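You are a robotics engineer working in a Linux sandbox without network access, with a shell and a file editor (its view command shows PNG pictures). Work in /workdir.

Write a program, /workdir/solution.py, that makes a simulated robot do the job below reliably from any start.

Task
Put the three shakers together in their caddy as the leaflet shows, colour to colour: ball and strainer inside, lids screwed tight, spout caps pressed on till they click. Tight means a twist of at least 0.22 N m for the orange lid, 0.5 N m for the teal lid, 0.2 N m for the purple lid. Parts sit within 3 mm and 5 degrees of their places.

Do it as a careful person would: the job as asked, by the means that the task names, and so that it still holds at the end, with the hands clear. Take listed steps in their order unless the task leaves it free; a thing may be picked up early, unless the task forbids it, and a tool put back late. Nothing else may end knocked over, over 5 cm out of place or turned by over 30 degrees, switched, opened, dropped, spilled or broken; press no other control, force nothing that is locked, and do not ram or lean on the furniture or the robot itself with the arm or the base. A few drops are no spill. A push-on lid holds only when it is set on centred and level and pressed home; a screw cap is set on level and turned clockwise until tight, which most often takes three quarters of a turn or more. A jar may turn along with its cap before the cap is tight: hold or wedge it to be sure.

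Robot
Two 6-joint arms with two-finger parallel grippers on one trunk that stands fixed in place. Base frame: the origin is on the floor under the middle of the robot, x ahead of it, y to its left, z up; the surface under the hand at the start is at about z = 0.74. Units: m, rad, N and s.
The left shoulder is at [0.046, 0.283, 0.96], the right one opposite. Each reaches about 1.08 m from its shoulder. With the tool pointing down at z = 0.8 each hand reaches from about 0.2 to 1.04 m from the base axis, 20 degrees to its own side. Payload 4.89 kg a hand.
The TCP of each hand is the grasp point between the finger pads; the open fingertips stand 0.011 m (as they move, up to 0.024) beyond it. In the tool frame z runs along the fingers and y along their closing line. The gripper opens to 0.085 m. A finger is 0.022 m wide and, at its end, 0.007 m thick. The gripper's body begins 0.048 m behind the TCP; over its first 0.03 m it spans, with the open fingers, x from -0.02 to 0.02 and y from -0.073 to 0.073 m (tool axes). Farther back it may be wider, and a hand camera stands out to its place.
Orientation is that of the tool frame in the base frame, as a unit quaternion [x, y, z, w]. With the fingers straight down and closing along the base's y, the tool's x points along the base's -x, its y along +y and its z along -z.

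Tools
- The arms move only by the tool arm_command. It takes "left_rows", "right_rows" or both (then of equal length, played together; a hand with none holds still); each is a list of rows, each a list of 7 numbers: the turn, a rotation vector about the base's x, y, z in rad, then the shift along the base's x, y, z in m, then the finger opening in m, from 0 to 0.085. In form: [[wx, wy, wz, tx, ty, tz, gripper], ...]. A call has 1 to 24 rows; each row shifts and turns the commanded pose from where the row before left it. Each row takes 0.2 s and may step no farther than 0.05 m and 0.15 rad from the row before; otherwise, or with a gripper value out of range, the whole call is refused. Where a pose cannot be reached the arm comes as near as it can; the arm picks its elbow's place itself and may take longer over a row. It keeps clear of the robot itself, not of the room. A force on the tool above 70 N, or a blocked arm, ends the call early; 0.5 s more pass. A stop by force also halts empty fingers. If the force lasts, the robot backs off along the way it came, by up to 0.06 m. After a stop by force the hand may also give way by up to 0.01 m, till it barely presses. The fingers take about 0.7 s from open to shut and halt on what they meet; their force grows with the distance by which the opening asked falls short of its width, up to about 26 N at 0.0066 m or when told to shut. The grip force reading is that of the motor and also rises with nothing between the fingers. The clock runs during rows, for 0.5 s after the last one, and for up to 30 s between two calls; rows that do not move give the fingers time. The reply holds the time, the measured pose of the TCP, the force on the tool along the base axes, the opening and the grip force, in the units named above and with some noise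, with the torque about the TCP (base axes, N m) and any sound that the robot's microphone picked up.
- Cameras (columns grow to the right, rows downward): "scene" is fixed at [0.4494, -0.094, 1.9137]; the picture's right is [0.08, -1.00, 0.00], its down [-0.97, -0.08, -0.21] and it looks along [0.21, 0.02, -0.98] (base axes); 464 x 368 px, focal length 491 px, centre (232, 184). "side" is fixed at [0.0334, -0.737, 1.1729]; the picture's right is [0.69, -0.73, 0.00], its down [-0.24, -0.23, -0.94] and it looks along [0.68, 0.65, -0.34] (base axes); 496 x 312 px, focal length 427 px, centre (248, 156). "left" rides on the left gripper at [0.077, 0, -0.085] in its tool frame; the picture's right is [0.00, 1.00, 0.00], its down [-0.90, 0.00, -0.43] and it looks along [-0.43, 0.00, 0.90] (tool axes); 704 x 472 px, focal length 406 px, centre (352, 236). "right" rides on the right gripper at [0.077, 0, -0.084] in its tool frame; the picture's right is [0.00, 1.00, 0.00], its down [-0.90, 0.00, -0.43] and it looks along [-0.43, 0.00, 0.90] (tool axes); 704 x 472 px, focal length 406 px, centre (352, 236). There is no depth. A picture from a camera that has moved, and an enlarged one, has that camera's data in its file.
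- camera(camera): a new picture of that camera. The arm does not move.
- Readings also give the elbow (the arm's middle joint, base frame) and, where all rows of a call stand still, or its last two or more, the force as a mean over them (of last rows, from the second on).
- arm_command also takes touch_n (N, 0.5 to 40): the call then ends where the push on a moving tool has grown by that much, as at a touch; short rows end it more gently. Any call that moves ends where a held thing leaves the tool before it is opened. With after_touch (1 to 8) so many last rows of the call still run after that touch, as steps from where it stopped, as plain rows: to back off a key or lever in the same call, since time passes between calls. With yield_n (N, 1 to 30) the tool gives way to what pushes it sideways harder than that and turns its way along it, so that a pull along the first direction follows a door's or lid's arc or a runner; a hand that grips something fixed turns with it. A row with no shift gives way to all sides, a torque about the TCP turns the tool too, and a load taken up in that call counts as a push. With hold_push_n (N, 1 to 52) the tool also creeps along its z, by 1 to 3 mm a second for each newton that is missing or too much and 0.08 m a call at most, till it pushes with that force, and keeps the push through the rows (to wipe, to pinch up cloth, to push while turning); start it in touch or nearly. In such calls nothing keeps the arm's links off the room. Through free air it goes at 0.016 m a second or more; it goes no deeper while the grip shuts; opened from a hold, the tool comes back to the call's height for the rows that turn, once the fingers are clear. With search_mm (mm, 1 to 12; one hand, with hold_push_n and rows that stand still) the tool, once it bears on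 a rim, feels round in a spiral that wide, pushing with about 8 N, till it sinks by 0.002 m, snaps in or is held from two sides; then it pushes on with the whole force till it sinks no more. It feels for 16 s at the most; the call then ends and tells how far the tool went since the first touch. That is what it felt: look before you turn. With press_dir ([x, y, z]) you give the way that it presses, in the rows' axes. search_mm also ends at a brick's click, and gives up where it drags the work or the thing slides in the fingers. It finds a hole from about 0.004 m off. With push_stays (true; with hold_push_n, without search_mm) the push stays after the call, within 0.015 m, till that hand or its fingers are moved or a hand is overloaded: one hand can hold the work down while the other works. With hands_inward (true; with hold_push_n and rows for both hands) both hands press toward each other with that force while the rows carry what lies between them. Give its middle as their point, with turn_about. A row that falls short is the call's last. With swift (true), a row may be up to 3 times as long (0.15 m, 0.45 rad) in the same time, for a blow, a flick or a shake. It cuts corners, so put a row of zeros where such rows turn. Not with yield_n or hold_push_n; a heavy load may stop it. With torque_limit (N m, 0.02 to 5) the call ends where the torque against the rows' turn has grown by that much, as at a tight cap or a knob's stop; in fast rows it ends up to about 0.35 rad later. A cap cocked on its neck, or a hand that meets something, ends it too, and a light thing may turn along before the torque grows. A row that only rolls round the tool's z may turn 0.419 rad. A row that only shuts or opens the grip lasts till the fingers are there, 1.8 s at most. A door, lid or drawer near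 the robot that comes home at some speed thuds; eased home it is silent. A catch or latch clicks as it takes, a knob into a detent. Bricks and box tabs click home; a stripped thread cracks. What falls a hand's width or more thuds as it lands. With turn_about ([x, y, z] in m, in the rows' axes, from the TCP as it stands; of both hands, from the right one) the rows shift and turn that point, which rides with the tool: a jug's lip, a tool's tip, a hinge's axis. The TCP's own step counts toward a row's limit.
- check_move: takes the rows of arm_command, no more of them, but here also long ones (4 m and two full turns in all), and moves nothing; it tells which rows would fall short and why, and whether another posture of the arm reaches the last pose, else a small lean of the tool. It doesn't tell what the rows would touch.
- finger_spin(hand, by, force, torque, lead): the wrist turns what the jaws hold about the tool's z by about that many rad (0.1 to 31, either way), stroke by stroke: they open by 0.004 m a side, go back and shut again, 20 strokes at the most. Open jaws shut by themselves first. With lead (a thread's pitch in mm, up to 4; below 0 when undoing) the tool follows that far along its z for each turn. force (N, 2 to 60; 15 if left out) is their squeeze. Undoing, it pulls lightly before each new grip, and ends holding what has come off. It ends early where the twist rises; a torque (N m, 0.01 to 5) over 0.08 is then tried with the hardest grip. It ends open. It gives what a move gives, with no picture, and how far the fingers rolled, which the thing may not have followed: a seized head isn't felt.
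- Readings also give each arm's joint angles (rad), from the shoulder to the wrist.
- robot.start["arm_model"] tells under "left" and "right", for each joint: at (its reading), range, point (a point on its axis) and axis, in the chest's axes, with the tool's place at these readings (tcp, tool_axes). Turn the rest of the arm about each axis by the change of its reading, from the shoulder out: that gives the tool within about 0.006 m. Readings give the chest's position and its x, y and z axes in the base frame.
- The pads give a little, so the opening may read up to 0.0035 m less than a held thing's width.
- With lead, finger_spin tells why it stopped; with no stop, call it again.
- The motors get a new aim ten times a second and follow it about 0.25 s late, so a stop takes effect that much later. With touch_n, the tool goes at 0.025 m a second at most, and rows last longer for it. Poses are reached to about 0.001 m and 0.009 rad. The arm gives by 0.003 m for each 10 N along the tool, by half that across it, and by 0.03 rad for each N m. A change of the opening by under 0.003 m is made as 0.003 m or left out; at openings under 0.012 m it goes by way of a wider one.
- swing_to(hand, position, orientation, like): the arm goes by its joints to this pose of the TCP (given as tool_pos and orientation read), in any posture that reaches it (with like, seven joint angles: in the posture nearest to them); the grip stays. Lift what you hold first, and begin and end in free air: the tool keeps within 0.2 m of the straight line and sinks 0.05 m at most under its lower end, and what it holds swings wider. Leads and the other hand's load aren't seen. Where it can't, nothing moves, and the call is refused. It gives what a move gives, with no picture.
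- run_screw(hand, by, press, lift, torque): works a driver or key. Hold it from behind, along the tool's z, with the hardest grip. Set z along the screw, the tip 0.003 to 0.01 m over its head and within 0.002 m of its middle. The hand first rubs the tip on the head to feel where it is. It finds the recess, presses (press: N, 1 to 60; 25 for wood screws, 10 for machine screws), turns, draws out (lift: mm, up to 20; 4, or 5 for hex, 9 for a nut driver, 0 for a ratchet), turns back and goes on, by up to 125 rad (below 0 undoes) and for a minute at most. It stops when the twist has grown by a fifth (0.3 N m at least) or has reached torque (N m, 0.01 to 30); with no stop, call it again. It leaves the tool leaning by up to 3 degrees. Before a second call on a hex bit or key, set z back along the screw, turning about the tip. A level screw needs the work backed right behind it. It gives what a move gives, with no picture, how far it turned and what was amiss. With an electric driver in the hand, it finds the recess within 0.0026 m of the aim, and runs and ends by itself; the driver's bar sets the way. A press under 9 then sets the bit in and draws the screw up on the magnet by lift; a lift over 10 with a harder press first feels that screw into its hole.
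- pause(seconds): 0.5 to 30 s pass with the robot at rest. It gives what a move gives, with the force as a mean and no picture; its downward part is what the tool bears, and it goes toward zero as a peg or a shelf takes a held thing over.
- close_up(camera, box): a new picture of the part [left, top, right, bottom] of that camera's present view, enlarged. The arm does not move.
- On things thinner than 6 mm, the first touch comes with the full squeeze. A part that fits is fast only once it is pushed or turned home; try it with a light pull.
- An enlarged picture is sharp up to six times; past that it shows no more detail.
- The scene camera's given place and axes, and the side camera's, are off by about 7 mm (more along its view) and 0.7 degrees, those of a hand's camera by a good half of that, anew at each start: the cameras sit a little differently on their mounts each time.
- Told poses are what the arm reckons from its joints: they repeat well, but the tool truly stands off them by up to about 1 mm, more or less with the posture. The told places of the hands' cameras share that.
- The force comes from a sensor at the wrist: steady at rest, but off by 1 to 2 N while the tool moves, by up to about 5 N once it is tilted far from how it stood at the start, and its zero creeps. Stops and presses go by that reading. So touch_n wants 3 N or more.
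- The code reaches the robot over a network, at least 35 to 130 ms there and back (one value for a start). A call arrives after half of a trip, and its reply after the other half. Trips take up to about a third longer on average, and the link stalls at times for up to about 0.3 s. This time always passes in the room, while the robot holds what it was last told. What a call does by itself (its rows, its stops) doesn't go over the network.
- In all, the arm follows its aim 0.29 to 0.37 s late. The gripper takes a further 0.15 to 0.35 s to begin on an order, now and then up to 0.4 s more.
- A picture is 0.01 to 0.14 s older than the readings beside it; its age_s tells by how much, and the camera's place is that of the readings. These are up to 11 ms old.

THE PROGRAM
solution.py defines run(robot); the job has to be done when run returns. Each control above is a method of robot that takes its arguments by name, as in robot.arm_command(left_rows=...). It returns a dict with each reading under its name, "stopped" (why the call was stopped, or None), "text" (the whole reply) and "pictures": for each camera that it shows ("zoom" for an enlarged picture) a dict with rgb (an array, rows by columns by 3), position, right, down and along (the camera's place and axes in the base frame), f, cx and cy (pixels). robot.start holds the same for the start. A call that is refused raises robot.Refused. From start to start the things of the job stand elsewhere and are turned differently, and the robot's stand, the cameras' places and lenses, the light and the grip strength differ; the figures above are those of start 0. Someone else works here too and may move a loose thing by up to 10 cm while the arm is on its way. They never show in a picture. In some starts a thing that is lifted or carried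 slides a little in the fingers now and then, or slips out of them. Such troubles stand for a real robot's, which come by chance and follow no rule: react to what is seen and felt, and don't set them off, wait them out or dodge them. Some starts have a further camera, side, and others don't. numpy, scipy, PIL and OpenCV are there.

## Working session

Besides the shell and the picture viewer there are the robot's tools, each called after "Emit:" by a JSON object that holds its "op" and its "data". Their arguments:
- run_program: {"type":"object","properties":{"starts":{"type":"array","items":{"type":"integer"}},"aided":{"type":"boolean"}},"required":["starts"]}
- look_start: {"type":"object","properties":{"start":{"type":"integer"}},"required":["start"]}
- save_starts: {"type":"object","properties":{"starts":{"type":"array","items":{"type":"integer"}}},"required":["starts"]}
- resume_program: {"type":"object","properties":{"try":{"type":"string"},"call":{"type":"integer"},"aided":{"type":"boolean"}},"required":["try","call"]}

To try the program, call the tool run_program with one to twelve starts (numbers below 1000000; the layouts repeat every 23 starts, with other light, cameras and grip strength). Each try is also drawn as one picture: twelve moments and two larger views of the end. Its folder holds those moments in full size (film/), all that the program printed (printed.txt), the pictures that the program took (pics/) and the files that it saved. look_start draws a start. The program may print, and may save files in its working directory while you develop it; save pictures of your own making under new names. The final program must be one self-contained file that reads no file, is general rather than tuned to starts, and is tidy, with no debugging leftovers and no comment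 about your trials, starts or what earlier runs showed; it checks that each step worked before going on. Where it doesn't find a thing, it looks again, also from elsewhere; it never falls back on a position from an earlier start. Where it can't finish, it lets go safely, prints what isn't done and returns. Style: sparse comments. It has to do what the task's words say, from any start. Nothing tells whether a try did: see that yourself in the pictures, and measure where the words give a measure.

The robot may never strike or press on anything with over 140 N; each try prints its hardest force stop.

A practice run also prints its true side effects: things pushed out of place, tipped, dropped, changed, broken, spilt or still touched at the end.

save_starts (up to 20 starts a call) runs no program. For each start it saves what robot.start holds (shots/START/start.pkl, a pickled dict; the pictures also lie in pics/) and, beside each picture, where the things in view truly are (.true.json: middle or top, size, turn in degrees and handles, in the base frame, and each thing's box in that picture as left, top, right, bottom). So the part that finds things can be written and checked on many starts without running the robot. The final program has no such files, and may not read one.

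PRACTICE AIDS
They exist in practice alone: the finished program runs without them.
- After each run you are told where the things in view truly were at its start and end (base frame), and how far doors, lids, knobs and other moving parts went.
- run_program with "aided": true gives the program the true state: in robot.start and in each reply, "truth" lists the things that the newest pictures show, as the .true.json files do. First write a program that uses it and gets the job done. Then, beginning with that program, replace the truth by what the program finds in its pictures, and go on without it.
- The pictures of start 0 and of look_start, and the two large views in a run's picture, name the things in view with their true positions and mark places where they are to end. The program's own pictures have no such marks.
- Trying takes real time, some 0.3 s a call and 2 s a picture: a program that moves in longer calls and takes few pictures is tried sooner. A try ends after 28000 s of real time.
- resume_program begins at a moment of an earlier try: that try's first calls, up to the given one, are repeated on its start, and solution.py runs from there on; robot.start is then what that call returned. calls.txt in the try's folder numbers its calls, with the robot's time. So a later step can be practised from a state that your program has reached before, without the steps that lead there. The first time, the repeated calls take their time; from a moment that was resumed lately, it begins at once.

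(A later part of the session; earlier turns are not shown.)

```bash
cd /workdir; cat src/b_vision.py
```

```text
# ---------------------------------------------------------------- the things

class Shape:
    """A solid of revolution about its middle. Profile rows: radius and height in mm,
    whether the next face bears the thing's colour, and how well this corner shows."""
    PITCH = 0.0025

    def __init__(self, profile):
        r, h, tone, crease = np.array(profile, float).T
        r, h = r / 1000, (h - h.max() / 2) / 1000
        self.radius, self.half, self.corners = r.max(), h.max(), np.column_stack([r, h])
        self.r, self.h, self.dr = r[:-1], h[:-1], np.diff(r)
        self.dh = np.where(np.diff(h) == 0, 1e-5, np.diff(h))
        self.tone, self.crease = np.r_[tone[:-1], 0], crease
        self.ring, phase = self.spread(2 * np.pi * r)
        self.out = np.column_stack([np.cos(2 * np.pi * phase), np.sin(2 * np.pi * phase), 0 * phase])
        self.cloud = self.out * r[self.ring, None] + np.outer(h[self.ring], UP)
        self.face, self.run = self.spread(abs(self.dh))

    def spread(self, lengths):
        counts = (lengths / self.PITCH).astype(int)
        return np.repeat(np.arange(len(counts)), counts), np.concatenate([(np.arange(n) + 0.5) / n for n in counts])

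    def below(self, axis):
        """How far the thing reaches under its middle when its axis stands so."""
        return (np.stack([norm(axis[..., :2]), -axis[..., 2]], -1) @ self.corners.T).max(-1)

    def hit(self, eye, rays):
        """For each ray the face that it meets first (-1 for none) and the distance."""
        slope, start = rays[:, 2:] * self.dr, self.r * self.dh + (eye[2] - self.h) * self.dr
        a = dot(rays[:, :2], rays[:, :2])[:, None] * self.dh ** 2 - slope ** 2
        b = (rays[:, :2] @ eye[:2])[:, None] * self.dh ** 2 - slope * start
        c = eye[:2] @ eye[:2] * self.dh ** 2 - start ** 2
        with np.errstate(all='ignore'):
            t = (np.multiply.outer([1, -1], np.sqrt(b * b - a * c)) - b) / a
            run = (eye[2] + t * rays[:, 2:] - self.h) / self.dh
        t = np.where((run >= 0) & (run <= 1) & (t > 0), t, 9).min(0)
        return np.where(t.min(1) < 9, t.argmin(1), -1), t.min(1)

    def contour(self, eye):
        """Points where an edge may show from the eye, their tangents, and for creases the corner's number."""
        r, h = self.corners[self.ring].T
        before, after = (self.dh[i] * (self.out @ eye - r) > self.dr[i] * (eye[2] - h) for i in (self.ring - 1, self.ring))
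        keep = (before != after) | before & (self.crease[self.ring] > 0)
        points, tangents = [self.cloud[keep]], [np.cross(UP, self.out[keep])]
        corner = [np.where(before & after, self.ring, 0)[keep]]
        cosine = ((self.r + self.dr * (eye[2] - self.h) / self.dh) / norm(eye[:2]))[self.face]
        keep = (abs(cosine) < 1) & (self.dh[self.face] > 0)
        i, run = self.face[keep], self.run[keep]
        for side in (1, -1):
            phase = np.arctan2(eye[1], eye[0]) + side * np.arccos(cosine[keep])
            out = np.column_stack([np.cos(phase), np.sin(phase), 0 * phase])
            tangents.append(out * self.dr[i, None] + np.outer(self.dh[i], UP))
            points.append(out * self.r[i, None] + np.outer(self.h[i], UP) + tangents[-1] * run[:, None])
            corner.append(0 * i)
        return np.vstack(points), unit(np.vstack(tangents)), np.concatenate(corner)


SHAPES = {
    'well': Shape([(0, 0, 0, 0), (31.45, 0, 0, 0), (31.45, 0.7, 1, 0), (31.4, 29.3, 1, 0.3), (30.6, 30, 1, 0), (27.8, 30, 1, 0),
                   (26.4, 27.7, 1, 0), (26.55, 1.7, 0, 0.5), (0, 1.7, 0, 0)]),
    'cup': Shape([(0, 0, 0, 0), (23.9, 0, 0, 0.3), (26.3, 58.1, 1, 1), (26.9, 83.9, 0, 1), (26.9, 110, 0, 0.5), (25.2, 110, 0, 0.5),
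                  (22.5, 3, 0, 0), (0, 3, 0, 0)]),
    'ball': Shape([(14.85 * np.sin(a), 14.85 * (1 - np.cos(a)), 1, 0) for a in np.linspace(0, np.pi, 13)]),
    'strainer': Shape([(0, 0, 1, 0), (21.8, 0, 0, 0.5), (22, 8.6, 0, 0), (26.45, 8.6, 0, 0.3), (26.6, 9.8, 1, 1), (20.3, 10, 0, 1),
                       (20.3, 2, 0, 0), (6.4, 2, 0, 0), (6.35, 21.4, 1, 0.5), (5.7, 22, 1, 0), (0, 22, 0, 0)]),
    'lid': Shape([(0, 28, 1, 0), (27.8, 28, 1, 0), (27.8, 0, 1, 0.5), (30.4, 0, 1, 0.3), (30.55, 28.7, 1, 0.4), (28.2, 31.3, 1, 0),
                  (9, 31.3, 1, 0), (8.9, 43.5, 1, 0), (8, 45, 1, 0), (6.8, 45, 1, 0.8), (6.8, 29, 1, 0), (0, 29, 0, 0)]),
    'cap': Shape([(0, 14, 1, 0), (9.9, 14, 1, 0), (9.9, 0, 1, 0.8), (12.45, 0, 1, 0.3), (12.65, 17, 1, 0.5), (11.4, 18, 1, 0), (0, 18, 0, 0)])}
COLOURS = ('orange', 'teal', 'purple')
KINDS = {**dict.fromkeys(COLOURS, ('cup', 'lid', 'cap')), 'yellow': ('ball',), 'white': ('strainer',)}
WELL_SPACING, WELL_HEIGHT = 0.095, MAT + 0.021
CARD = pose(turn(0.525 * LEFT), (TABLE + 0.005) * UP)


class Thing:
    """A part, or a well of the caddy, with its pose and how well that fits the pictures."""

    def __init__(self, kind, colour, T):
        self.kind, self.colour, self.T, self.shape = kind, colour, T, SHAPES[kind]
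        self.score = self.share = self.lead = self.failures = 0

    def __str__(self):
        return f'{self.colour} {self.kind}'

    @property
    def p(self):
        return self.T[:3, 3]

    @property
    def axis(self):
        return self.T[:3, 2]

    @property
    def tilt(self):
        return angle(self.axis, UP)

    def at(self, T):
        return Thing(self.kind, self.colour, T)

    def like(self, other):
        return (self.kind, self.colour) == (other.kind, other.colour)

    def solids(self):
        r, h = self.shape.radius, self.shape.half
        pieces = {'lid': [(r, -h, 0.0085), (0.009, 0.0085, h)], 'strainer': [(r, -h, -0.001), (0.007, -0.001, h)]}
        return [(self.T @ pose(p=UP * (a + b) / 2), (r, r, (b - a) / 2), r) for r, a, b in pieces.get(self.kind, [(r, -h, h)])]

    def balls(self):
        """Rows of x, y, z, radius that about fill the thing."""
        r, h = self.shape.radius, self.shape.half
        if self.kind in ('lid', 'strainer'):
            small = h * 0.7
            points = [*(turn(a * UP) @ [r - 0.8 * small, 0, small - h] for a in np.arange(8) * np.pi / 4), UP * (h - small)]
        else:
            small, points = r * 1.15, np.outer(np.linspace(-1, 1, 4), UP * max(h - 0.7 * r, 0))
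        return np.column_stack([mapped(self.T, np.array(points)), np.full(len(points), small)])

    def hit(self, eye, rays):
        R = self.T[:3, :3]
        return self.shape.hit((eye - self.p) @ R, rays @ R)

    def hides(self, eye, points):
        rays, lengths = unit(points - eye), norm(points - eye)
        hidden = norm(np.cross(rays, self.p - eye)) < np.hypot(self.shape.radius, self.shape.half)
        if hidden.any():
            hidden[hidden] = self.hit(eye, rays[hidden])[1] < lengths[hidden] - 0.0015
        return hidden


# ---------------------------------------------------------------- seeing

class View:
    """One picture of a hand camera."""

    def __init__(self, picture, arm):
        self.arm, self.f = arm, picture['f']
        self.centre = np.array([picture['cx'], picture['cy']]) - 0.5
        axes = Rotation.from_matrix(np.column_stack([picture[key] for key in ('right', 'down', 'along')]))
        self.told = pose(axes.as_matrix(), picture['position'])
        self.place()
        self.image = cv2.GaussianBlur(np.asarray(picture['rgb'], np.float32), (0, 0), 0.7)
        self.light = np.log(self.image + 12)
        self.size = np.array(self.image.shape[1::-1])
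        self.tones, self.masks = {}, {}
        self.fingers = np.zeros(self.image.shape[:2], np.uint8)
        y, z = arm.width / 2, fingertip(arm.width)
        links = [[(0.012, y - 0.001, z + 0.001), (0.012, y + 0.009, z + 0.001), (0.012, y - 0.001, z - 0.04), (0.012, y + 0.02, z - 0.04)],
                 [(0.012, y + 0.001, z - 0.036), (0.012, y + 0.03, z - 0.036), (0.018, 0.073, -0.07), (0.018, 0.004, -0.065)]]
        for link, side in itertools.product(links, (1, -1)):
            corners = np.vstack([np.multiply(link, (a, side, 1)) for a in (1, -1)])
            cv2.fillConvexPoly(self.fingers, self.hull(mapped(arm.at, corners)), 1)

    def place(self):
        self.T = self.told @ pose(turn(self.arm.mount[3:]), self.arm.mount[:3])
        self.eye, self.R = self.T[:3, 3], self.T[:3, :3]

    def pixels(self, points):
        local = (points - self.eye) @ self.R
        return self.centre + self.f * local[..., :2] / np.maximum(local[..., 2:], 0.01)

    def hull(self, points):
        return cv2.convexHull(self.pixels(points).round().astype(np.int32))

    def rays(self, pixels):
        flat = (pixels - self.centre) / self.f
        return unit(np.concatenate([flat, np.ones_like(flat[..., :1])], -1)) @ self.R.T

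    def ground(self, pixels, height):
        rays = self.rays(pixels)
        return self.eye + rays * (height - self.eye[2]) / np.minimum(rays[..., 2:], -1e-3)

    def read(self, image, pixels):
        x, y = np.moveaxis(pixels.round().clip(0, self.size - 1).astype(int), -1, 0)
        return image[y, x]

    def shows(self, pixels):
        return ((pixels > 2) & (pixels < self.size - 3)).all(-1) & (self.read(self.fingers, pixels) == 0)

    def tone(self, colour):
        """How much each pixel has the colour, from 0 to 1; white counts by brightness alone."""
        if colour not in self.tones:
            red, green, blue = np.moveaxis(self.light, 2, 0)
            a, b = red - green, green - blue
            limits = {'orange': lambda: ((a - 0.26) / 0.2, (b - 0.05) / 0.1), 'teal': lambda: ((-a - 0.2) / 0.3, (b + 0.25) / 0.1),
                      'purple': lambda: ((a - b - 0.2) / 0.35, (-b - 0.05) / 0.15, (a + 0.05) / 0.1),
                      'yellow': lambda: ((b - 0.42) / 0.3, (0.4 - a) / 0.08, (a + 0.1) / 0.1)}
            self.tones[colour] = blue / 0.2 if colour == 'white' else np.min(limits[colour](), 0).clip(0, 1)
        return self.tones[colour]

    def mask(self, colour):
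        if colour not in self.masks:
            self.masks[colour] = self.whites() if colour == 'white' else self.tone(colour) > 0.5
        return self.masks[colour]

    def whites(self):
        """Narrow stretches that are neutral and lighter than their surroundings."""
        small = cv2.resize((self.light * 40).astype(np.uint8), None, fx=0.25, fy=0.25, interpolation=cv2.INTER_AREA)
        around = cv2.resize(cv2.medianBlur(small, 41).astype(np.float32), self.size.tolist()) / 40
        warmth, wood = (x[..., 0] - x[..., 2] for x in (self.light, around))
        blue = self.light[..., 2]
        lighter = (blue - around[..., 2] > 0.16) & (cv2.morphologyEx(blue, cv2.MORPH_TOPHAT, np.ones((27, 27))) > 0.12)
        return lighter & (np.ptp(self.light, axis=2) < 0.33) & ((wood < 0.22) | (warmth < wood - 0.15))

    def patches(self, colour, known=()):
        """Pixels of each patch of the colour that shows whole and belongs to no known thing, largest first."""
        mask = self.mask(colour).astype(np.uint8)
        for thing in known:
            if thing.colour == colour or colour == 'white' and thing.kind == 'cup':
                hull = self.hull(mapped(thing.T, thing.shape.cloud * 1.06))
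                cv2.polylines(cv2.fillConvexPoly(mask, hull, 0), [hull], True, 0, 4)
        mask = cv2.morphologyEx(mask & (self.fingers == 0), cv2.MORPH_CLOSE, np.ones((3, 3)))
        found = []
        for outline in cv2.findContours(mask, cv2.RETR_EXTERNAL, cv2.CHAIN_APPROX_NONE)[0]:
            border = outline[:, 0]
            if len(border) > 25:
                size = np.ptp(border, axis=0).max() * norm(self.ground(border.mean(0), MAT) - self.eye) / self.f
                if 0.018 < size < 0.18 and np.mean([self.shows(border + d) for d in ((2, 2), (-2, 2))]) > 0.9:
                    filled = cv2.drawContours(0 * mask, [cv2.convexHull(outline) if colour == 'white' else outline], 0, 1, -1)
                    found.append(cv2.findNonZero(filled)[:, 0])
        return sorted(found, key=len, reverse=True)

    def cover(self, thing, others):
        """How much of the thing's coloured surface shows its colour; NaN where the picture cannot tell."""
        span = np.ptp(self.pixels(mapped(thing.T, thing.shape.cloud)), axis=0)
        grid = self.pixels(thing.p) + span * np.mgrid[-0.6:0.6:30j, -0.6:0.6:30j].reshape(2, -1).T
        rays = self.rays(grid)
        face, length = thing.hit(self.eye, rays)
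        toned = (thing.shape.tone[face] > 0) & (face != 0)
        keep = toned & self.shows(grid)
        for other in set(others) - {thing}:
            keep[keep] = ~other.hides(self.eye, (self.eye + rays * length[:, None])[keep])
        if keep.sum() < max(40, 0.5 * toned.sum()) or norm(thing.p - self.eye) > 0.5:
            return np.nan
        return self.read(self.mask(thing.colour), grid[keep]).mean()

    def snap(self, pixels, normals, reach, colour, sides):
        """The offset of the best edge along each normal and its quality. Sides tell where the colour lies, 0 for unknown."""
        step = 0.5 if reach < 5 else 1.
        pad = int(round(2 / step))
        offsets = np.arange(-int(reach / step) - pad, int(reach / step) + pad + 1) * step
        strips = (pixels[:, None] + offsets[:, None] * normals[:, None]).astype(np.float32)
        along = (normals[:, None, ::-1] * [1.2, -1.2]).astype(np.float32)
        first, middle, last = (cv2.remap(self.image, strips + k * along, None, cv2.INTER_LINEAR, None, cv2.BORDER_REPLICATE) for k in (-1, 0, 1))
        colours = (first + middle + last) / 3
        change = ndimage.gaussian_filter1d(norm(np.gradient(colours, step, axis=1)), 0.35 / step, axis=1)
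        strength = (change - 0.4 * norm(last - first)).clip(0) / (colours.mean(2) + 30)
        tone = cv2.remap(self.tone(colour), strips, None, cv2.INTER_LINEAR, None, cv2.BORDER_REPLICATE)
        gate = np.where(sides[:, None] != 0, (1.6 * sides[:, None] * (tone[:, :-2 * pad] - tone[:, 2 * pad:])).clip(0, 1), 1)
        a, b, c = (change[:, pad + k:len(offsets) - pad + k] for k in (-1, 0, 1))
        quality = (strength ** 2 / (strength ** 2 + 0.025 ** 2))[:, pad:-pad] * gate * ((b >= a) & (b > c))
        best = np.arange(len(pixels)), np.argmax(quality * strength[:, pad:-pad] ** 0.3 * np.exp(-(offsets[pad:-pad] / reach) ** 2), 1)
        fine = ((a - c) / np.minimum(2 * (a - 2 * b + c), -1e-6))[best].clip(-0.5, 0.5)
        return offsets[pad:-pad][best[1]] + step * fine, quality[best]

    def edges(self, thing, reach, others=()):
        """Rows of: edge point, how the edge moves in the picture as the point moves, its offset, weight and quality."""
        shape, R = thing.shape, thing.T[:3, :3]
        points, tangents, corner = shape.contour((self.eye - thing.p) @ R)
        points = points @ R.T + thing.p
        keep = self.shows(self.pixels(points))
        for other in {thing, *others}:
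            keep[keep] = ~other.hides(self.eye, points[keep])
        points, tangents, corner, pixels = points[keep], tangents[keep] @ R.T, corner[keep], self.pixels(points[keep])
        normals = unit(self.pixels(points + 1e-4 * tangents) - pixels)[:, ::-1] * [1, -1]
        inner, outer = thing.hit(self.eye, self.rays(np.vstack([pixels - 1.5 * normals, pixels + 1.5 * normals])))[0].reshape(2, -1)
        sides = shape.tone[inner] - shape.tone[outer]
        weights = np.where(sides != 0, 1, np.where(corner > 0, shape.crease[corner], np.where(np.minimum(inner, outer) < 0, 0.5, 0.2)))
        weights = weights * norm(np.cross(tangents, unit(points - self.eye)))
        keep = (inner != outer) & ((corner == 0) | (sides != 0) | (np.maximum(inner, outer) == corner) & (abs(inner - outer) == 1))
        if reach > 5:
            keep &= sides != 0
        if not keep.any():
            return np.zeros((0, 9))
        points, pixels, normals = points[keep], pixels[keep], normals[keep]
        slopes = np.column_stack([self.f * normals, -dot(normals, pixels - self.centre)]) @ self.R.T / ((points - self.eye) @ self.R[:, 2:])
        offsets, quality = self.snap(pixels, normals, reach, thing.colour, sides[keep])
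        return np.column_stack([points, slopes, offsets, weights[keep], quality])


def solve(J, rows, reach, stiffness, strain):
    """The robust least-squares step for edge rows, held by springs that are already strained."""
    offsets, trust = rows[:, 6], rows[:, 7] * rows[:, 8]
    weights = trust
    for scale in (reach, reach / 2, reach / 3, reach / 4):
        step = np.linalg.solve((J.T * weights) @ J + stiffness, J.T @ (weights * offsets) - stiffness @ strain)
        weights = trust / (1 + ((offsets - J @ step) / scale) ** 2)
    return step


def fit(views, things, spread, others=(), reaches=(9, 4, 2.5, 2), axes=np.eye(3)):
    """Moves the things together onto their edges. The spread (m and rad, along the axes) is how far they may be off."""
    start, moved = np.mean([thing.p for thing in things], 0), np.zeros(6)
    A = np.kron(np.eye(2), axes)
    stiffness = A @ np.diag(np.asarray(spread, float) ** -2) @ A.T
    for reach in reaches:
        rows = np.vstack([view.edges(thing, reach, [*others, *things]) for view in views for thing in things])
        pivot = start + moved[:3]
        J = np.column_stack([rows[:, 3:6], np.cross(rows[:, :3] - pivot, rows[:, 3:6])])
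        step = solve(J, rows, reach, stiffness, moved)
        moved += step
        for thing in things:
            thing.T = pose(turn(step[3:]), pivot + step[:3]) @ shifted(thing.T, -pivot)
    support = rows[:, 8] * np.exp(-0.5 * ((rows[:, 6] - J @ step) / 0.8) ** 2)
    for thing in things:
        thing.score, thing.share = rows[:, 7] @ (support - 0.45), rows[:, 7] @ support / (rows[:, 7].sum() + 3)
    return things[0].share


def calibrate(arm, views, wells):
    """Finds how the hand's camera truly sits, from pictures of the wells taken from several sides."""
    spread = np.r_[0.02, 0.02, 0.001, 1e-4, 1e-4, 0.05, [0.004] * 3, [0.01] * 3, [0.0004] * 3 * len(views)]
    state = np.r_[np.zeros(6), arm.mount, np.zeros(3 * len(views))]
    told = [view.told for view in views]
    for reach in (36, 20, 10, 5, 2.5, 2, 2):
        pivot, blocks, columns = wells[1].p.copy(), [], []
        for k, view in enumerate(views):
            rows = np.vstack([view.edges(well, reach, wells) for well in wells])
            points, slopes = rows[:, :3], rows[:, 3:6]
            blocks.append(rows)
            columns.append(np.column_stack([slopes, np.cross(points - pivot, slopes), -slopes @ view.R, -np.cross(points - view.eye, slopes) @ view.R,
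                                            np.kron(np.eye(len(views))[k], -slopes)]))
        J, rows = np.vstack(columns), np.vstack(blocks)
        step = solve(J, rows, reach, np.diag((3 / spread) ** 2), state)
        state += step
        arm.mount = state[6:12].copy()
        for well in wells:
            well.T = pose(turn(step[3:6]), pivot + step[:3]) @ shifted(well.T, -pivot)
        for view, T, slip in zip(views, told, state[12:].reshape(-1, 3)):
            view.told = shifted(T, slip)
            view.place()
    return min(rows[:, 7] @ (rows[:, 8] * (abs(rows[:, 6]) < 1)) / (rows[:, 7].sum() + 3) for rows in blocks)


def directions(tilt, count):
    return [turn(a * UP) @ [np.sin(np.radians(tilt)), 0, np.cos(np.radians(tilt))] for a in np.arange(count) * 2 * np.pi / count]


STANCES = {'ball': [UP], 'cup': [UP, *directions(14, 4), *directions(90, 16), -UP],
           'strainer': [UP, *directions(18, 6), *directions(149, 8)],
           'lid': [UP, *directions(12, 4), *directions(90, 10), *directions(148, 8)],
           'cap': [UP, *directions(25, 6), *directions(90, 10), -UP]}
LOOSE = (0.03, 0.03, 0.004, 0.3, 0.3, 0.3)
FLAT = (0.02, 0.02, 0.0005, 1e-4, 1e-4, 0.1)


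def guesses(view, pixels, colour):
    """Resting parts whose coloured outline would cover this patch of pixels, best first, with the overlap."""
    low, high = pixels.min(0), pixels.max(0)
    middle, size = (low + high) / 2, (high - low).max() * 0.85 + 4
    grid = (middle + size * np.mgrid[-1:1:26j, -1:1:26j].reshape(2, -1).T).round()
    grid = grid[view.shows(grid)]
    patch = np.isin(grid @ [1, 4096], pixels @ [1, 4096])
    rays, found = view.rays(grid), []
    for kind in KINDS[colour] if patch.any() else ():
        shape = SHAPES[kind]
        for axis in STANCES[kind]:
            band = 0.016 * axis * (kind == 'cup')
            height = (TABLE + MAT) / 2 + shape.below(axis) + band[2]
            thing, aim = Thing(kind, colour, frame(np.zeros(3), axis)), grid[patch].mean(0)
            for _ in range(2):
                thing.T[:3, 3] = view.ground(aim, height) - band
                face = thing.hit(view.eye, rays)[0]
                covered = face >= 0 if kind == 'strainer' else shape.tone[face] > 0
                if covered.any():
                    aim = aim + grid[patch].mean(0) - grid[covered].mean(0)
            found.append(((covered & patch).sum() / (covered | patch).sum(), thing))
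    return sorted(found, key=lambda pair: -pair[0])


def identify(views, candidates, others):
    """Fits each candidate and gives the best, with its lead over any that would need another grasp."""
    for thing in candidates:
        fit(views[-1:], [thing], LOOSE, others)
        if len(views) > 1:
            fit(views, [thing], LOOSE, others, (14, 7, 4, 2.5, 2))
        if thing.kind == 'ball':
            thing.T = pose(p=thing.p)
        thing.score -= 3 * (thing.tilt > 0.8)
    best = max(candidates, key=lambda thing: thing.score)
    best.lead = best.score - max([0] + [thing.score for thing in candidates if thing.kind != best.kind or angle(thing.axis, best.axis) > 0.5])
    return best


def find_caddy(view, group):
    """Moves the group (the three wells first, then what stands in them) to where the picture shows it."""
    spots = [(i, pixels.mean(0)) for i, colour in enumerate(COLOURS) for pixels in view.patches(colour)]
    row, best = group[0].p - group[2].p, None
    for ((i, first), (j, second)), height in itertools.product(itertools.combinations(spots, 2), (0.775, 0.825, 0.875)):
        a, b = view.ground(first, height), view.ground(second, height)
        if i < j and abs(norm(a - b) / (j - i) - WELL_SPACING) < 0.012:
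            R = turn(UP * (np.arctan2(*(a - b)[1::-1]) - np.arctan2(*row[1::-1])))
            move = pose(R, ((a + b) - R @ (group[i].p + group[j].p)) / 2 * [1, 1, 0])
            trial = [thing.at(move @ thing.T) for thing in group]
            if fit([view], trial, (0.02, 0.02, 0.003, 1e-4, 1e-4, 0.1), reaches=(20, 9, 4, 2.5, 2)) > (best[0].share if best else 0.5):
                best = trial
    for thing, found in zip(group, best or ()):
        thing.T = shifted(found.T, UP * (thing.p[2] - found.p[2]))
    return best is not None


def find_outline(views, T, sides, shade, reach):
    """Shifts and turns T on the table until the pictures show a step of this shade across its sides (from, to, outward)."""
    points = np.vstack([np.linspace(a, b, 30) for a, b, _ in sides])
    outward = np.repeat([0.002 * out for _, _, out in sides], 30, axis=0)
    for x, y, yaw in ((reach, 0, 0.15), (0, reach, 0), (0.006, 0, 0.015), (0, 0.006, 0)):
        grid = np.meshgrid(*(np.linspace(-a, a, 1 + 2 * int(a / b)) for a, b in ((x, 0.002), (y, 0.001), (yaw, min(yaw / 5, 0.01) + 1e-9))))
        x, y, yaw = (a.reshape(-1, 1) for a in grid)
        trials, contrast = T @ pose(turn(yaw * UP), x * AHEAD + y * LEFT), 0
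        for view in views:
            inner, outer = (view.pixels(mapped(trials, points + k * outward)) for k in (-1, 1))
            step = (view.read(view.light, outer) - view.read(view.light, inner)) @ shade
            contrast += (step.clip(-0.1, 0.3) * view.shows(inner) * view.shows(outer)).sum(1)
        T = trials[np.argmax(contrast)]
    return T


def find_mat(views, guess):
    x, y = MAT_SIZE
    sides = [((-x, -y, TABLE), (-x, y, TABLE), -AHEAD), ((x, -y, MAT), (x, y, MAT), AHEAD)]
    return find_outline(views, guess, sides + [((-x, k * y, MAT), (x, k * y, MAT), k * LEFT) for k in (1, -1)], [1, 0, -1], 0.12)


def find_leaflet(views, guess):
    foot, up = CARD[:3, 3], CARD[:3, 2]
    ends = [foot + k * LEAFLET_SIZE[0] * LEFT for k in (1, -1)]
    sides = [(foot, end, -up) for end in ends] + [(end, end + 0.25 * up, unit(end - foot)) for end in ends]
    return find_outline(views, guess, sides, [0, 0, -1], 0.06)
```

```bash
cd /workdir; cat src/c_motion.py src/d_watch.py
```

```text
# ---------------------------------------------------------------- moving

def furniture(mat, leaflet):
    """Grounds and solids of the work station: table, mat, ball rest; shelf, its legs, the leaflet and its stand."""
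    grounds = [box([0, 0, TABLE - 0.1], (3, 3, 0.1))]
    if mat is None:
        return grounds, []
    grounds += [box([0, 0, TABLE], (*MAT_SIZE, MAT - TABLE), mat), box([-0.015, -0.297, MAT], (0.02, 0.088, 0.006), mat)]
    solids = [box([0.415, -0.025, 1.74], (0.25, 0.5, 0.5), mat), *(box([0.37, y, 1], (0.035, 0.03, 0.3), mat) for y in (0.455, -0.47))]
    (wide, high), card = LEAFLET_SIZE, leaflet @ CARD
    return grounds, solids + [box([0.002, 0, high], (0.002, wide, high), card), box([0.06, 0, high], (0.06, wide - 0.02, high), card)]


class Mover:
    """Moves the arms on paths that keep clear of everything known."""

    def __init__(self, robot):
        self.robot = robot
        self.left, self.right = self.arms = [Arm(name, robot.start) for name in ('left', 'right')]
        self.mat = self.leaflet = None
        self.shakers, self.loose = {}, []

    @property
    def caddy(self):
        """The three wells, then the parts in them."""
        return [shaker[kind] for kind in SHAPES for shaker in self.shakers.values() if kind in shaker]

    @property
    def things(self):
        return self.caddy + self.loose

    def other(self, arm):
        return self.left if arm is self.right else self.right

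    def room(self, arm, without=(), alone=True):
        grounds, solids = furniture(self.mat, self.leaflet)
        solids += [solid for thing in self.things if thing not in without for solid in thing.solids()]
        if self.shakers:
            grounds.append(box(-0.018 * UP, (0.042, 0.14, 0.003), self.caddy[1].T))
        other = self.other(arm)
        centres, radii, _ = other.body((other.rest if alone else other.at)[None], other.width)
        return Room(grounds, solids, (centres[0], radii))

    def gaps(self, arm, poses, room, opening, loaded=False):
        """The least gap at each pose."""
        centres, radii, own = arm.body(poses.reshape(-1, 4, 4), opening, loaded)
        return np.minimum(room.clearance(centres, radii), own).reshape(poses.shape[:-2])

    def call(self, control, **arguments):
        reply = getattr(self.robot, control)(**arguments)
        for arm in self.arms:
            arm.read(reply)
        return reply

    def command(self, arm, rows, **options):
        rows = np.column_stack([rows, np.full(len(rows), arm.opening)])
        for part in np.array_split(rows, -(-len(rows) // 24)):
            reply = self.call('arm_command', **{arm.name + '_rows': part.tolist()}, **options)
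            if reply['stopped']:
                break
        return reply

    def follow(self, arm, path, speed, **options):
        path = np.concatenate([arm.at[None], np.reshape(path, (-1, 4, 4))])
        turns, shifts = steps(path)
        times = np.r_[0, np.cumsum(np.maximum(norm(shifts) / speed, norm(turns) / 0.72) + 1e-6)]
        rows = np.hstack(steps(resampled(path, times, np.linspace(0, times[-1], 2 + int(times[-1] / 0.2)))))
        return self.command(arm, np.vstack([rows, np.zeros(6)]), **options)

    def move(self, arm, path, speed=0.1):
        self.check(arm, self.follow(arm, path, speed)['stopped'])

    def feel(self, arm, goal, force=5., speed=0.025):
        """Goes straight for the goal and tells whether a touch ended the move."""
        stopped = self.follow(arm, goal, speed, touch_n=force)['stopped']
        touched = bool(stopped) and 'changed by' in stopped
        self.check(arm, not touched and stopped)
        return touched

    def check(self, arm, stopped):
        if stopped:
            raise Trouble(f'the {arm.name} arm {stopped}')
        if arm.held and arm.width < 0.006:
            raise Trouble(f'the {arm.held} has left the hand')

    def grip(self, arm, opening):
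        arm.opening = float(np.clip(opening, 0, OPEN))
        if abs(arm.opening - arm.width) > 0.002:
            self.command(arm, np.zeros((1, 6)))

    def route(self, arm, goal):
        """The cheapest path that rises or draws back, crosses over, and comes in again; with its gaps."""
        room, opening = self.room(arm, alone=False), max(arm.opening, arm.width)
        ends = np.array([arm.at, goal])
        least = np.minimum(0.005, self.gaps(arm, ends, room, opening, True) - 0.002)

        def rate(path, least):
            gap = self.gaps(arm, path, room, opening, True)
            turns, shifts = steps(path)
            weight = 1 + 2 * (arm.lowest(path) < OVERHEAD) + 30 * np.clip(1 - gap / 0.04, 0, None) ** 2
            cost = (norm(shifts) + 0.2 * norm(turns)) @ (weight[1:] + weight[:-1]) / 2
            return (cost if gap.min() > least else np.inf), path, gap

        offsets = [np.array([-back, 0, up]) for back in (0, 0.07, 0.15, 0.26) for up in (0, 0.04, 0.1, 0.17)]
        outs, ins = ([rate(line(T, shifted(T, d), 1 + int(norm(d) / 0.015)), gap) for d in offsets] for T, gap in zip(ends, least))
        pairs = [(a[0] + b[0] + norm(a[1][-1, :3, 3] - b[1][-1, :3, 3]), a, b) for a in outs for b in ins]
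        best, found = np.inf, None
        for bound, a, b in sorted(pairs, key=lambda pair: pair[0]):
            if bound >= best:
                break
            q = arm.inverse(np.array([a[1][-1], b[1][-1]]))[0]
            count = 3 + int(abs(q[1] - q[0]) @ [30, 25, 20, 10, 10, 5])
            cost, path, gap = rate(arm.forward(np.linspace(*q, count)), 0.005)
            if a[0] + cost + b[0] < best:
                best = a[0] + cost + b[0]
                found = np.concatenate([a[1][1:], path[1:-1], b[1][::-1]]), np.r_[a[2][1:], gap[1:-1], b[2][::-1]]
        if found is None:
            raise Trouble(f'no free path for the {arm.name} arm')
        return found

    def travel(self, arm, goal, alone=True):
        if alone:
            self.park(self.other(arm))
        path, gap = self.route(arm, goal)
        self.move(arm, path, np.clip(0.05 + 5 * gap, 0.06, 0.24))

    def park(self, arm):
        if norm(arm.at[:3, 3] - arm.rest[:3, 3]) > 0.02:
            self.travel(arm, arm.rest, alone=False)

    def withdraw(self, arm, by=0.06):
        self.move(arm, shifted(arm.at, -by * arm.at[:3, 2]))

    def viewpoint(self, arm, target, distance, heading, pitch, floor=0.):
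        """A free hand pose that aims the camera at the target from about the wished direction (degrees)."""
        swings, dips, backs = (x.ravel() for x in np.meshgrid([0, 20, -20, 45, -45, 75, -75], [0, 12, -12, 24], [0, 0.05, 0.12]))
        R = pointing(np.radians(heading + swings), np.radians(pitch + dips) - CAMERA_TILT)
        along = R @ [-np.sin(CAMERA_TILT), 0, np.cos(CAMERA_TILT)]
        T = pose(R, target - (distance + backs)[:, None] * along - R @ CAMERA_PLACE)
        gap = self.gaps(arm, T, self.room(arm), arm.width if arm.held else OPEN, True)
        eyes = T[:, :3, 3] + R @ CAMERA_PLACE
        blocked = [sum(thing.hides(eye, target[None])[0] for thing in self.things if norm((thing.p - target)[:2]) > 0.02) for eye in eyes]
        cost = abs(swings) / 60 + abs(dips) / 30 + 8 * backs + 20 * np.clip(0.04 - gap, 0, None) + blocked
        cost[(gap < 0.012) | (arm.lowest(T) < floor)] = np.inf
        return T[cost.argmin()] if cost.min() < np.inf else None


# ---------------------------------------------------------------- keeping track

PARTS = ('cup', 'ball', 'strainer', 'lid', 'cap')
PLAIN = {'ball': 'yellow', 'strainer': 'white'}
SURE = 0.55


class Watcher(Mover):
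    """Finds the caddy and the loose parts, and notices when they have moved."""

    def __init__(self, robot):
        super().__init__(robot)
        self.absent, self.last_seen = set(), None

    def photo(self, arm):
        return View(self.robot.camera(camera=arm.name)['pictures'][arm.name], arm)

    def look(self, arm, target, distance, heading, pitch, floor=0.):
        goal = self.viewpoint(arm, np.array(target), distance, heading, pitch, floor)
        if goal is None:
            return None
        self.travel(arm, goal)
        if not arm.held:
            self.grip(arm, OPEN)
        return self.photo(arm)

    def looks(self, arm, target, directions, floor=0.):
        """Views of the target from those of the directions (distance, heading, pitch) that the hand can reach."""
        return filter(None, (self.look(arm, target, *direction, floor) for direction in directions))

    def on_mat(self, x, y):
        return mapped(self.mat, np.array([[x, y, MAT]]))[0]

    def locate_caddy(self, arm):
        group = self.caddy or [Thing('well', colour, pose(p=[0, WELL_SPACING * (1 - i), WELL_HEIGHT])) for i, colour in enumerate(COLOURS)]
        first = self.caddy[1].p if self.shakers else np.array([0.65, 0, MAT])
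        for pitch, shift in itertools.product((30, 15), ((0, 0), (0, -0.2), (0, 0.2), (0.12, 0), (-0.15, 0))):
            view = self.look(arm, first + [*shift, 0], 0.45, 0, pitch, OVERHEAD)
            if view and find_caddy(view, group):
                self.shakers = self.shakers or {well.colour: {'well': well} for well in group}
                return view
        raise Trouble('the caddy is not to be seen')

    def follow_caddy(self, view, others=()):
        """Puts the caddy where this view shows it, if it is about where it was."""
        trial = [thing.at(thing.T) for thing in self.caddy]
        if fit([view], trial, (0.004, 0.004, 1e-4, 1e-4, 1e-4, 0.02), [*others, *self.loose]) < 0.45:
            return False
        for thing, found in zip(self.caddy, trial):
            thing.T = pose(found.T[:3, :3], [*found.p[:2], thing.p[2]])
        return True

    def survey(self):
        views = [self.locate_caddy(self.right)]
        self.mat = pose(p=self.caddy[1].p * [1, 1, 0])
        self.leaflet = shifted(self.mat, 0.15 * AHEAD)
        for arm in (self.right, self.left):
            for _ in range(3):
                sides = list(self.looks(arm, self.caddy[1].p + 0.015 * UP, ((0.27, 0, 45), (0.26, -80, 25), (0.24, 0, 10), (0.26, 80, 25)), OVERHEAD))
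                if len(sides) > 2 and calibrate(arm, sides, self.caddy) > 0.4:
                    break
                arm.mount = np.zeros(6)
                self.locate_caddy(arm)
            else:
                raise Trouble(f'the {arm.name} camera cannot be checked against the caddy')
            for x in (0.2, -0.09):
                views += self.looks(arm, self.on_mat(x, 0.3 * arm.side), [(0.43, 0, 36)], OVERHEAD)
        views[0].place()
        self.mat = find_mat(views, self.mat)
        self.leaflet = find_leaflet(views, self.mat @ pose(p=0.16 * AHEAD))
        for view in views:
            self.notice(view)

    def possible(self, eye, p):
        """Whether a thing could lie at p and be seen from the eye: on the table, and not behind the leaflet."""
        x, y, z = mapped(np.linalg.inv(self.mat), p[None])[0]
        a, b = mapped(np.linalg.inv(self.leaflet @ CARD), np.array([eye, p]))
        _, across, up = a + (b - a) * a[0] / (a[0] - b[0])
        covered = min(abs(across), abs(b[1])) < LEAFLET_SIZE[0] and up < 2 * LEAFLET_SIZE[1]
        return abs(x + 0.015) < 0.41 and abs(y) < 0.61 and z > TABLE and not (b[0] > 0 and covered)

    def candidates(self, view, pixels, colour):
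        if not any(self.possible(view.eye, view.ground(pixels.mean(0), z)) for z in (0.755, 0.82)):
            return []
        found = [(overlap, thing) for overlap, thing in guesses(view, pixels, colour) if self.possible(view.eye, thing.p)]
        return [thing for overlap, thing in found[:10] if overlap > max(0.3, found[0][0] - 0.25)]

    def forget(self, thing):
        self.loose = [other for other in self.loose if other is not thing]
        self.last_seen = thing.p

    def notice(self, view):
        """Brings the loose things up to date with a view."""
        if any(view.cover(well, self.things) < 0.3 for well in self.caddy[:3]):
            find_caddy(view, self.caddy)
        covers = {thing: view.cover(thing, self.things) for thing in self.loose}
        for thing in [thing for thing in covers if covers[thing] < 0.15]:
            self.forget(thing)
        doubtful = [thing for thing in self.loose if covers[thing] < 0.55]
        known = [thing for thing in self.things if thing not in doubtful]
        for colour in KINDS:
            for pixels in view.patches(colour, known):
                candidates = self.candidates(view, pixels, colour)
                thing = candidates and identify([view], candidates, known)
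                if not thing or thing.share < SURE + 0.05 * (colour == 'white') or thing.score < 4 or not self.possible(view.eye, thing.p):
                    continue
                if all(norm(thing.p - other.p) > 0.022 and not (thing.like(other) and other in self.caddy and colour in COLOURS) for other in known):
                    self.loose = [other for other in self.loose if other not in doubtful or norm(thing.p - other.p) > 0.04] + [thing]
                    known.append(thing)

    def missing(self):
        """The parts, as kind, colour and number, that are neither in place nor known to lie anywhere."""
        wanted = [(kind, PLAIN.get(kind, colour)) for kind in PARTS for colour in COLOURS]
        have = [(thing.kind, thing.colour) for thing in self.things]
        return {(*part, n) for part in wanted for n in range(wanted.count(part) - have.count(part))}

    def search(self):
        """Looks over the table, from where a thing was last seen outward, until every part is known."""
        places = [(x, y) for x in (-0.3, -0.15, -0.02, 0.11, 0.27) for y in (-0.46, -0.24, 0, 0.24, 0.46) if x < 0.2 or y]
        near = self.caddy[1].p if self.last_seen is None else self.last_seen
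        places.sort(key=lambda place: norm(self.on_mat(*place) - near))
        for (swing, pitch), (x, y) in itertools.product(((0, 20), (-70, 30)), places):
            if self.missing() <= self.absent:
                break
            arm = self.left if y > 0 else self.right
            for view in self.looks(arm, self.on_mat(x, y), [(0.34, swing * arm.side, pitch)], OVERHEAD):
                self.notice(view)
        self.absent = self.missing()

    def study(self, arm, thing):
        """Looks at a loose thing from several sides until its pose is sure, and gives the views."""
        views, distance = [], 0.21 + thing.shape.half
        for view in self.looks(arm, thing.p, [(distance, *way) for way in ((45, 40), (-45, 40), (0, 20), (100, 40), (-100, 40), (0, 55))]):
            self.notice(view)
            if thing not in self.loose:
                raise Trouble(f'the {thing} is not where it was')
            views.append(view)
            if len(views) < 2:
                continue
            others = [other for other in self.things if other is not thing]
            rivals = [rival for pixels in view.patches(thing.colour, others) for rival in self.candidates(view, pixels, thing.colour)]
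            best = identify(views, [thing.at(thing.T)] + [rival for rival in rivals if norm(rival.p - thing.p) < 0.04], others)
            thing.share = best.share * best.like(thing)
            if thing.share > SURE:
                thing.T = best.T
                if best.lead > 5:
                    break
        if len(views) < 2 or thing.share < SURE:
            self.forget(thing)
            raise Trouble(f'what looked like a {thing} is none')
        for other in self.loose:
            if other is not thing and norm(other.p - thing.p) < 0.12:
                self.refine(views, other)
        return views

    def refine(self, views, thing):
        """Fits a resting thing anew, if the views bear it out; one that stands about level is taken as level."""
        trial, others = thing.at(thing.T), [other for other in self.things if other is not thing]
        if fit(views, [trial], (0.004, 0.004, 0.003, 0.15, 0.15, 0.15), others) < 0.5:
            return False
        if thing.kind == 'ball' or trial.tilt * trial.shape.radius < 0.0012:
            trial.T = pose(p=trial.p)
            fit(views, [trial], (0.004, 0.004, 0.003, 1e-4, 1e-4, 1e-4), others, (2.5, 2))
        thing.T = trial.T
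        return True

    def examine(self, arm, view):
        """Measures how the held thing sits between the fingers, and gives it in the room's frame."""
        thing = arm.held.at(arm.at @ arm.held.T)
        for reaches in ((7, 4, 2.5, 2), (30, 16, 8, 4, 2.5, 2)):
            trial = thing.at(thing.T)
            fit([view], [trial], (0.003, 0.0007, 0.003, 0.02, 0.1, 0.02), (), reaches, arm.at[:3, :3])
            thing = max(thing, trial, key=lambda one: one.share)
        if thing.share < 0.4:
            raise Trouble(f'the {thing} is not seen well in the hand')
        if thing.kind == 'ball':
            thing.T = frame(thing.p, -arm.at[:3, 2])
        arm.held.T = np.linalg.inv(arm.at) @ thing.T
        return thing
```

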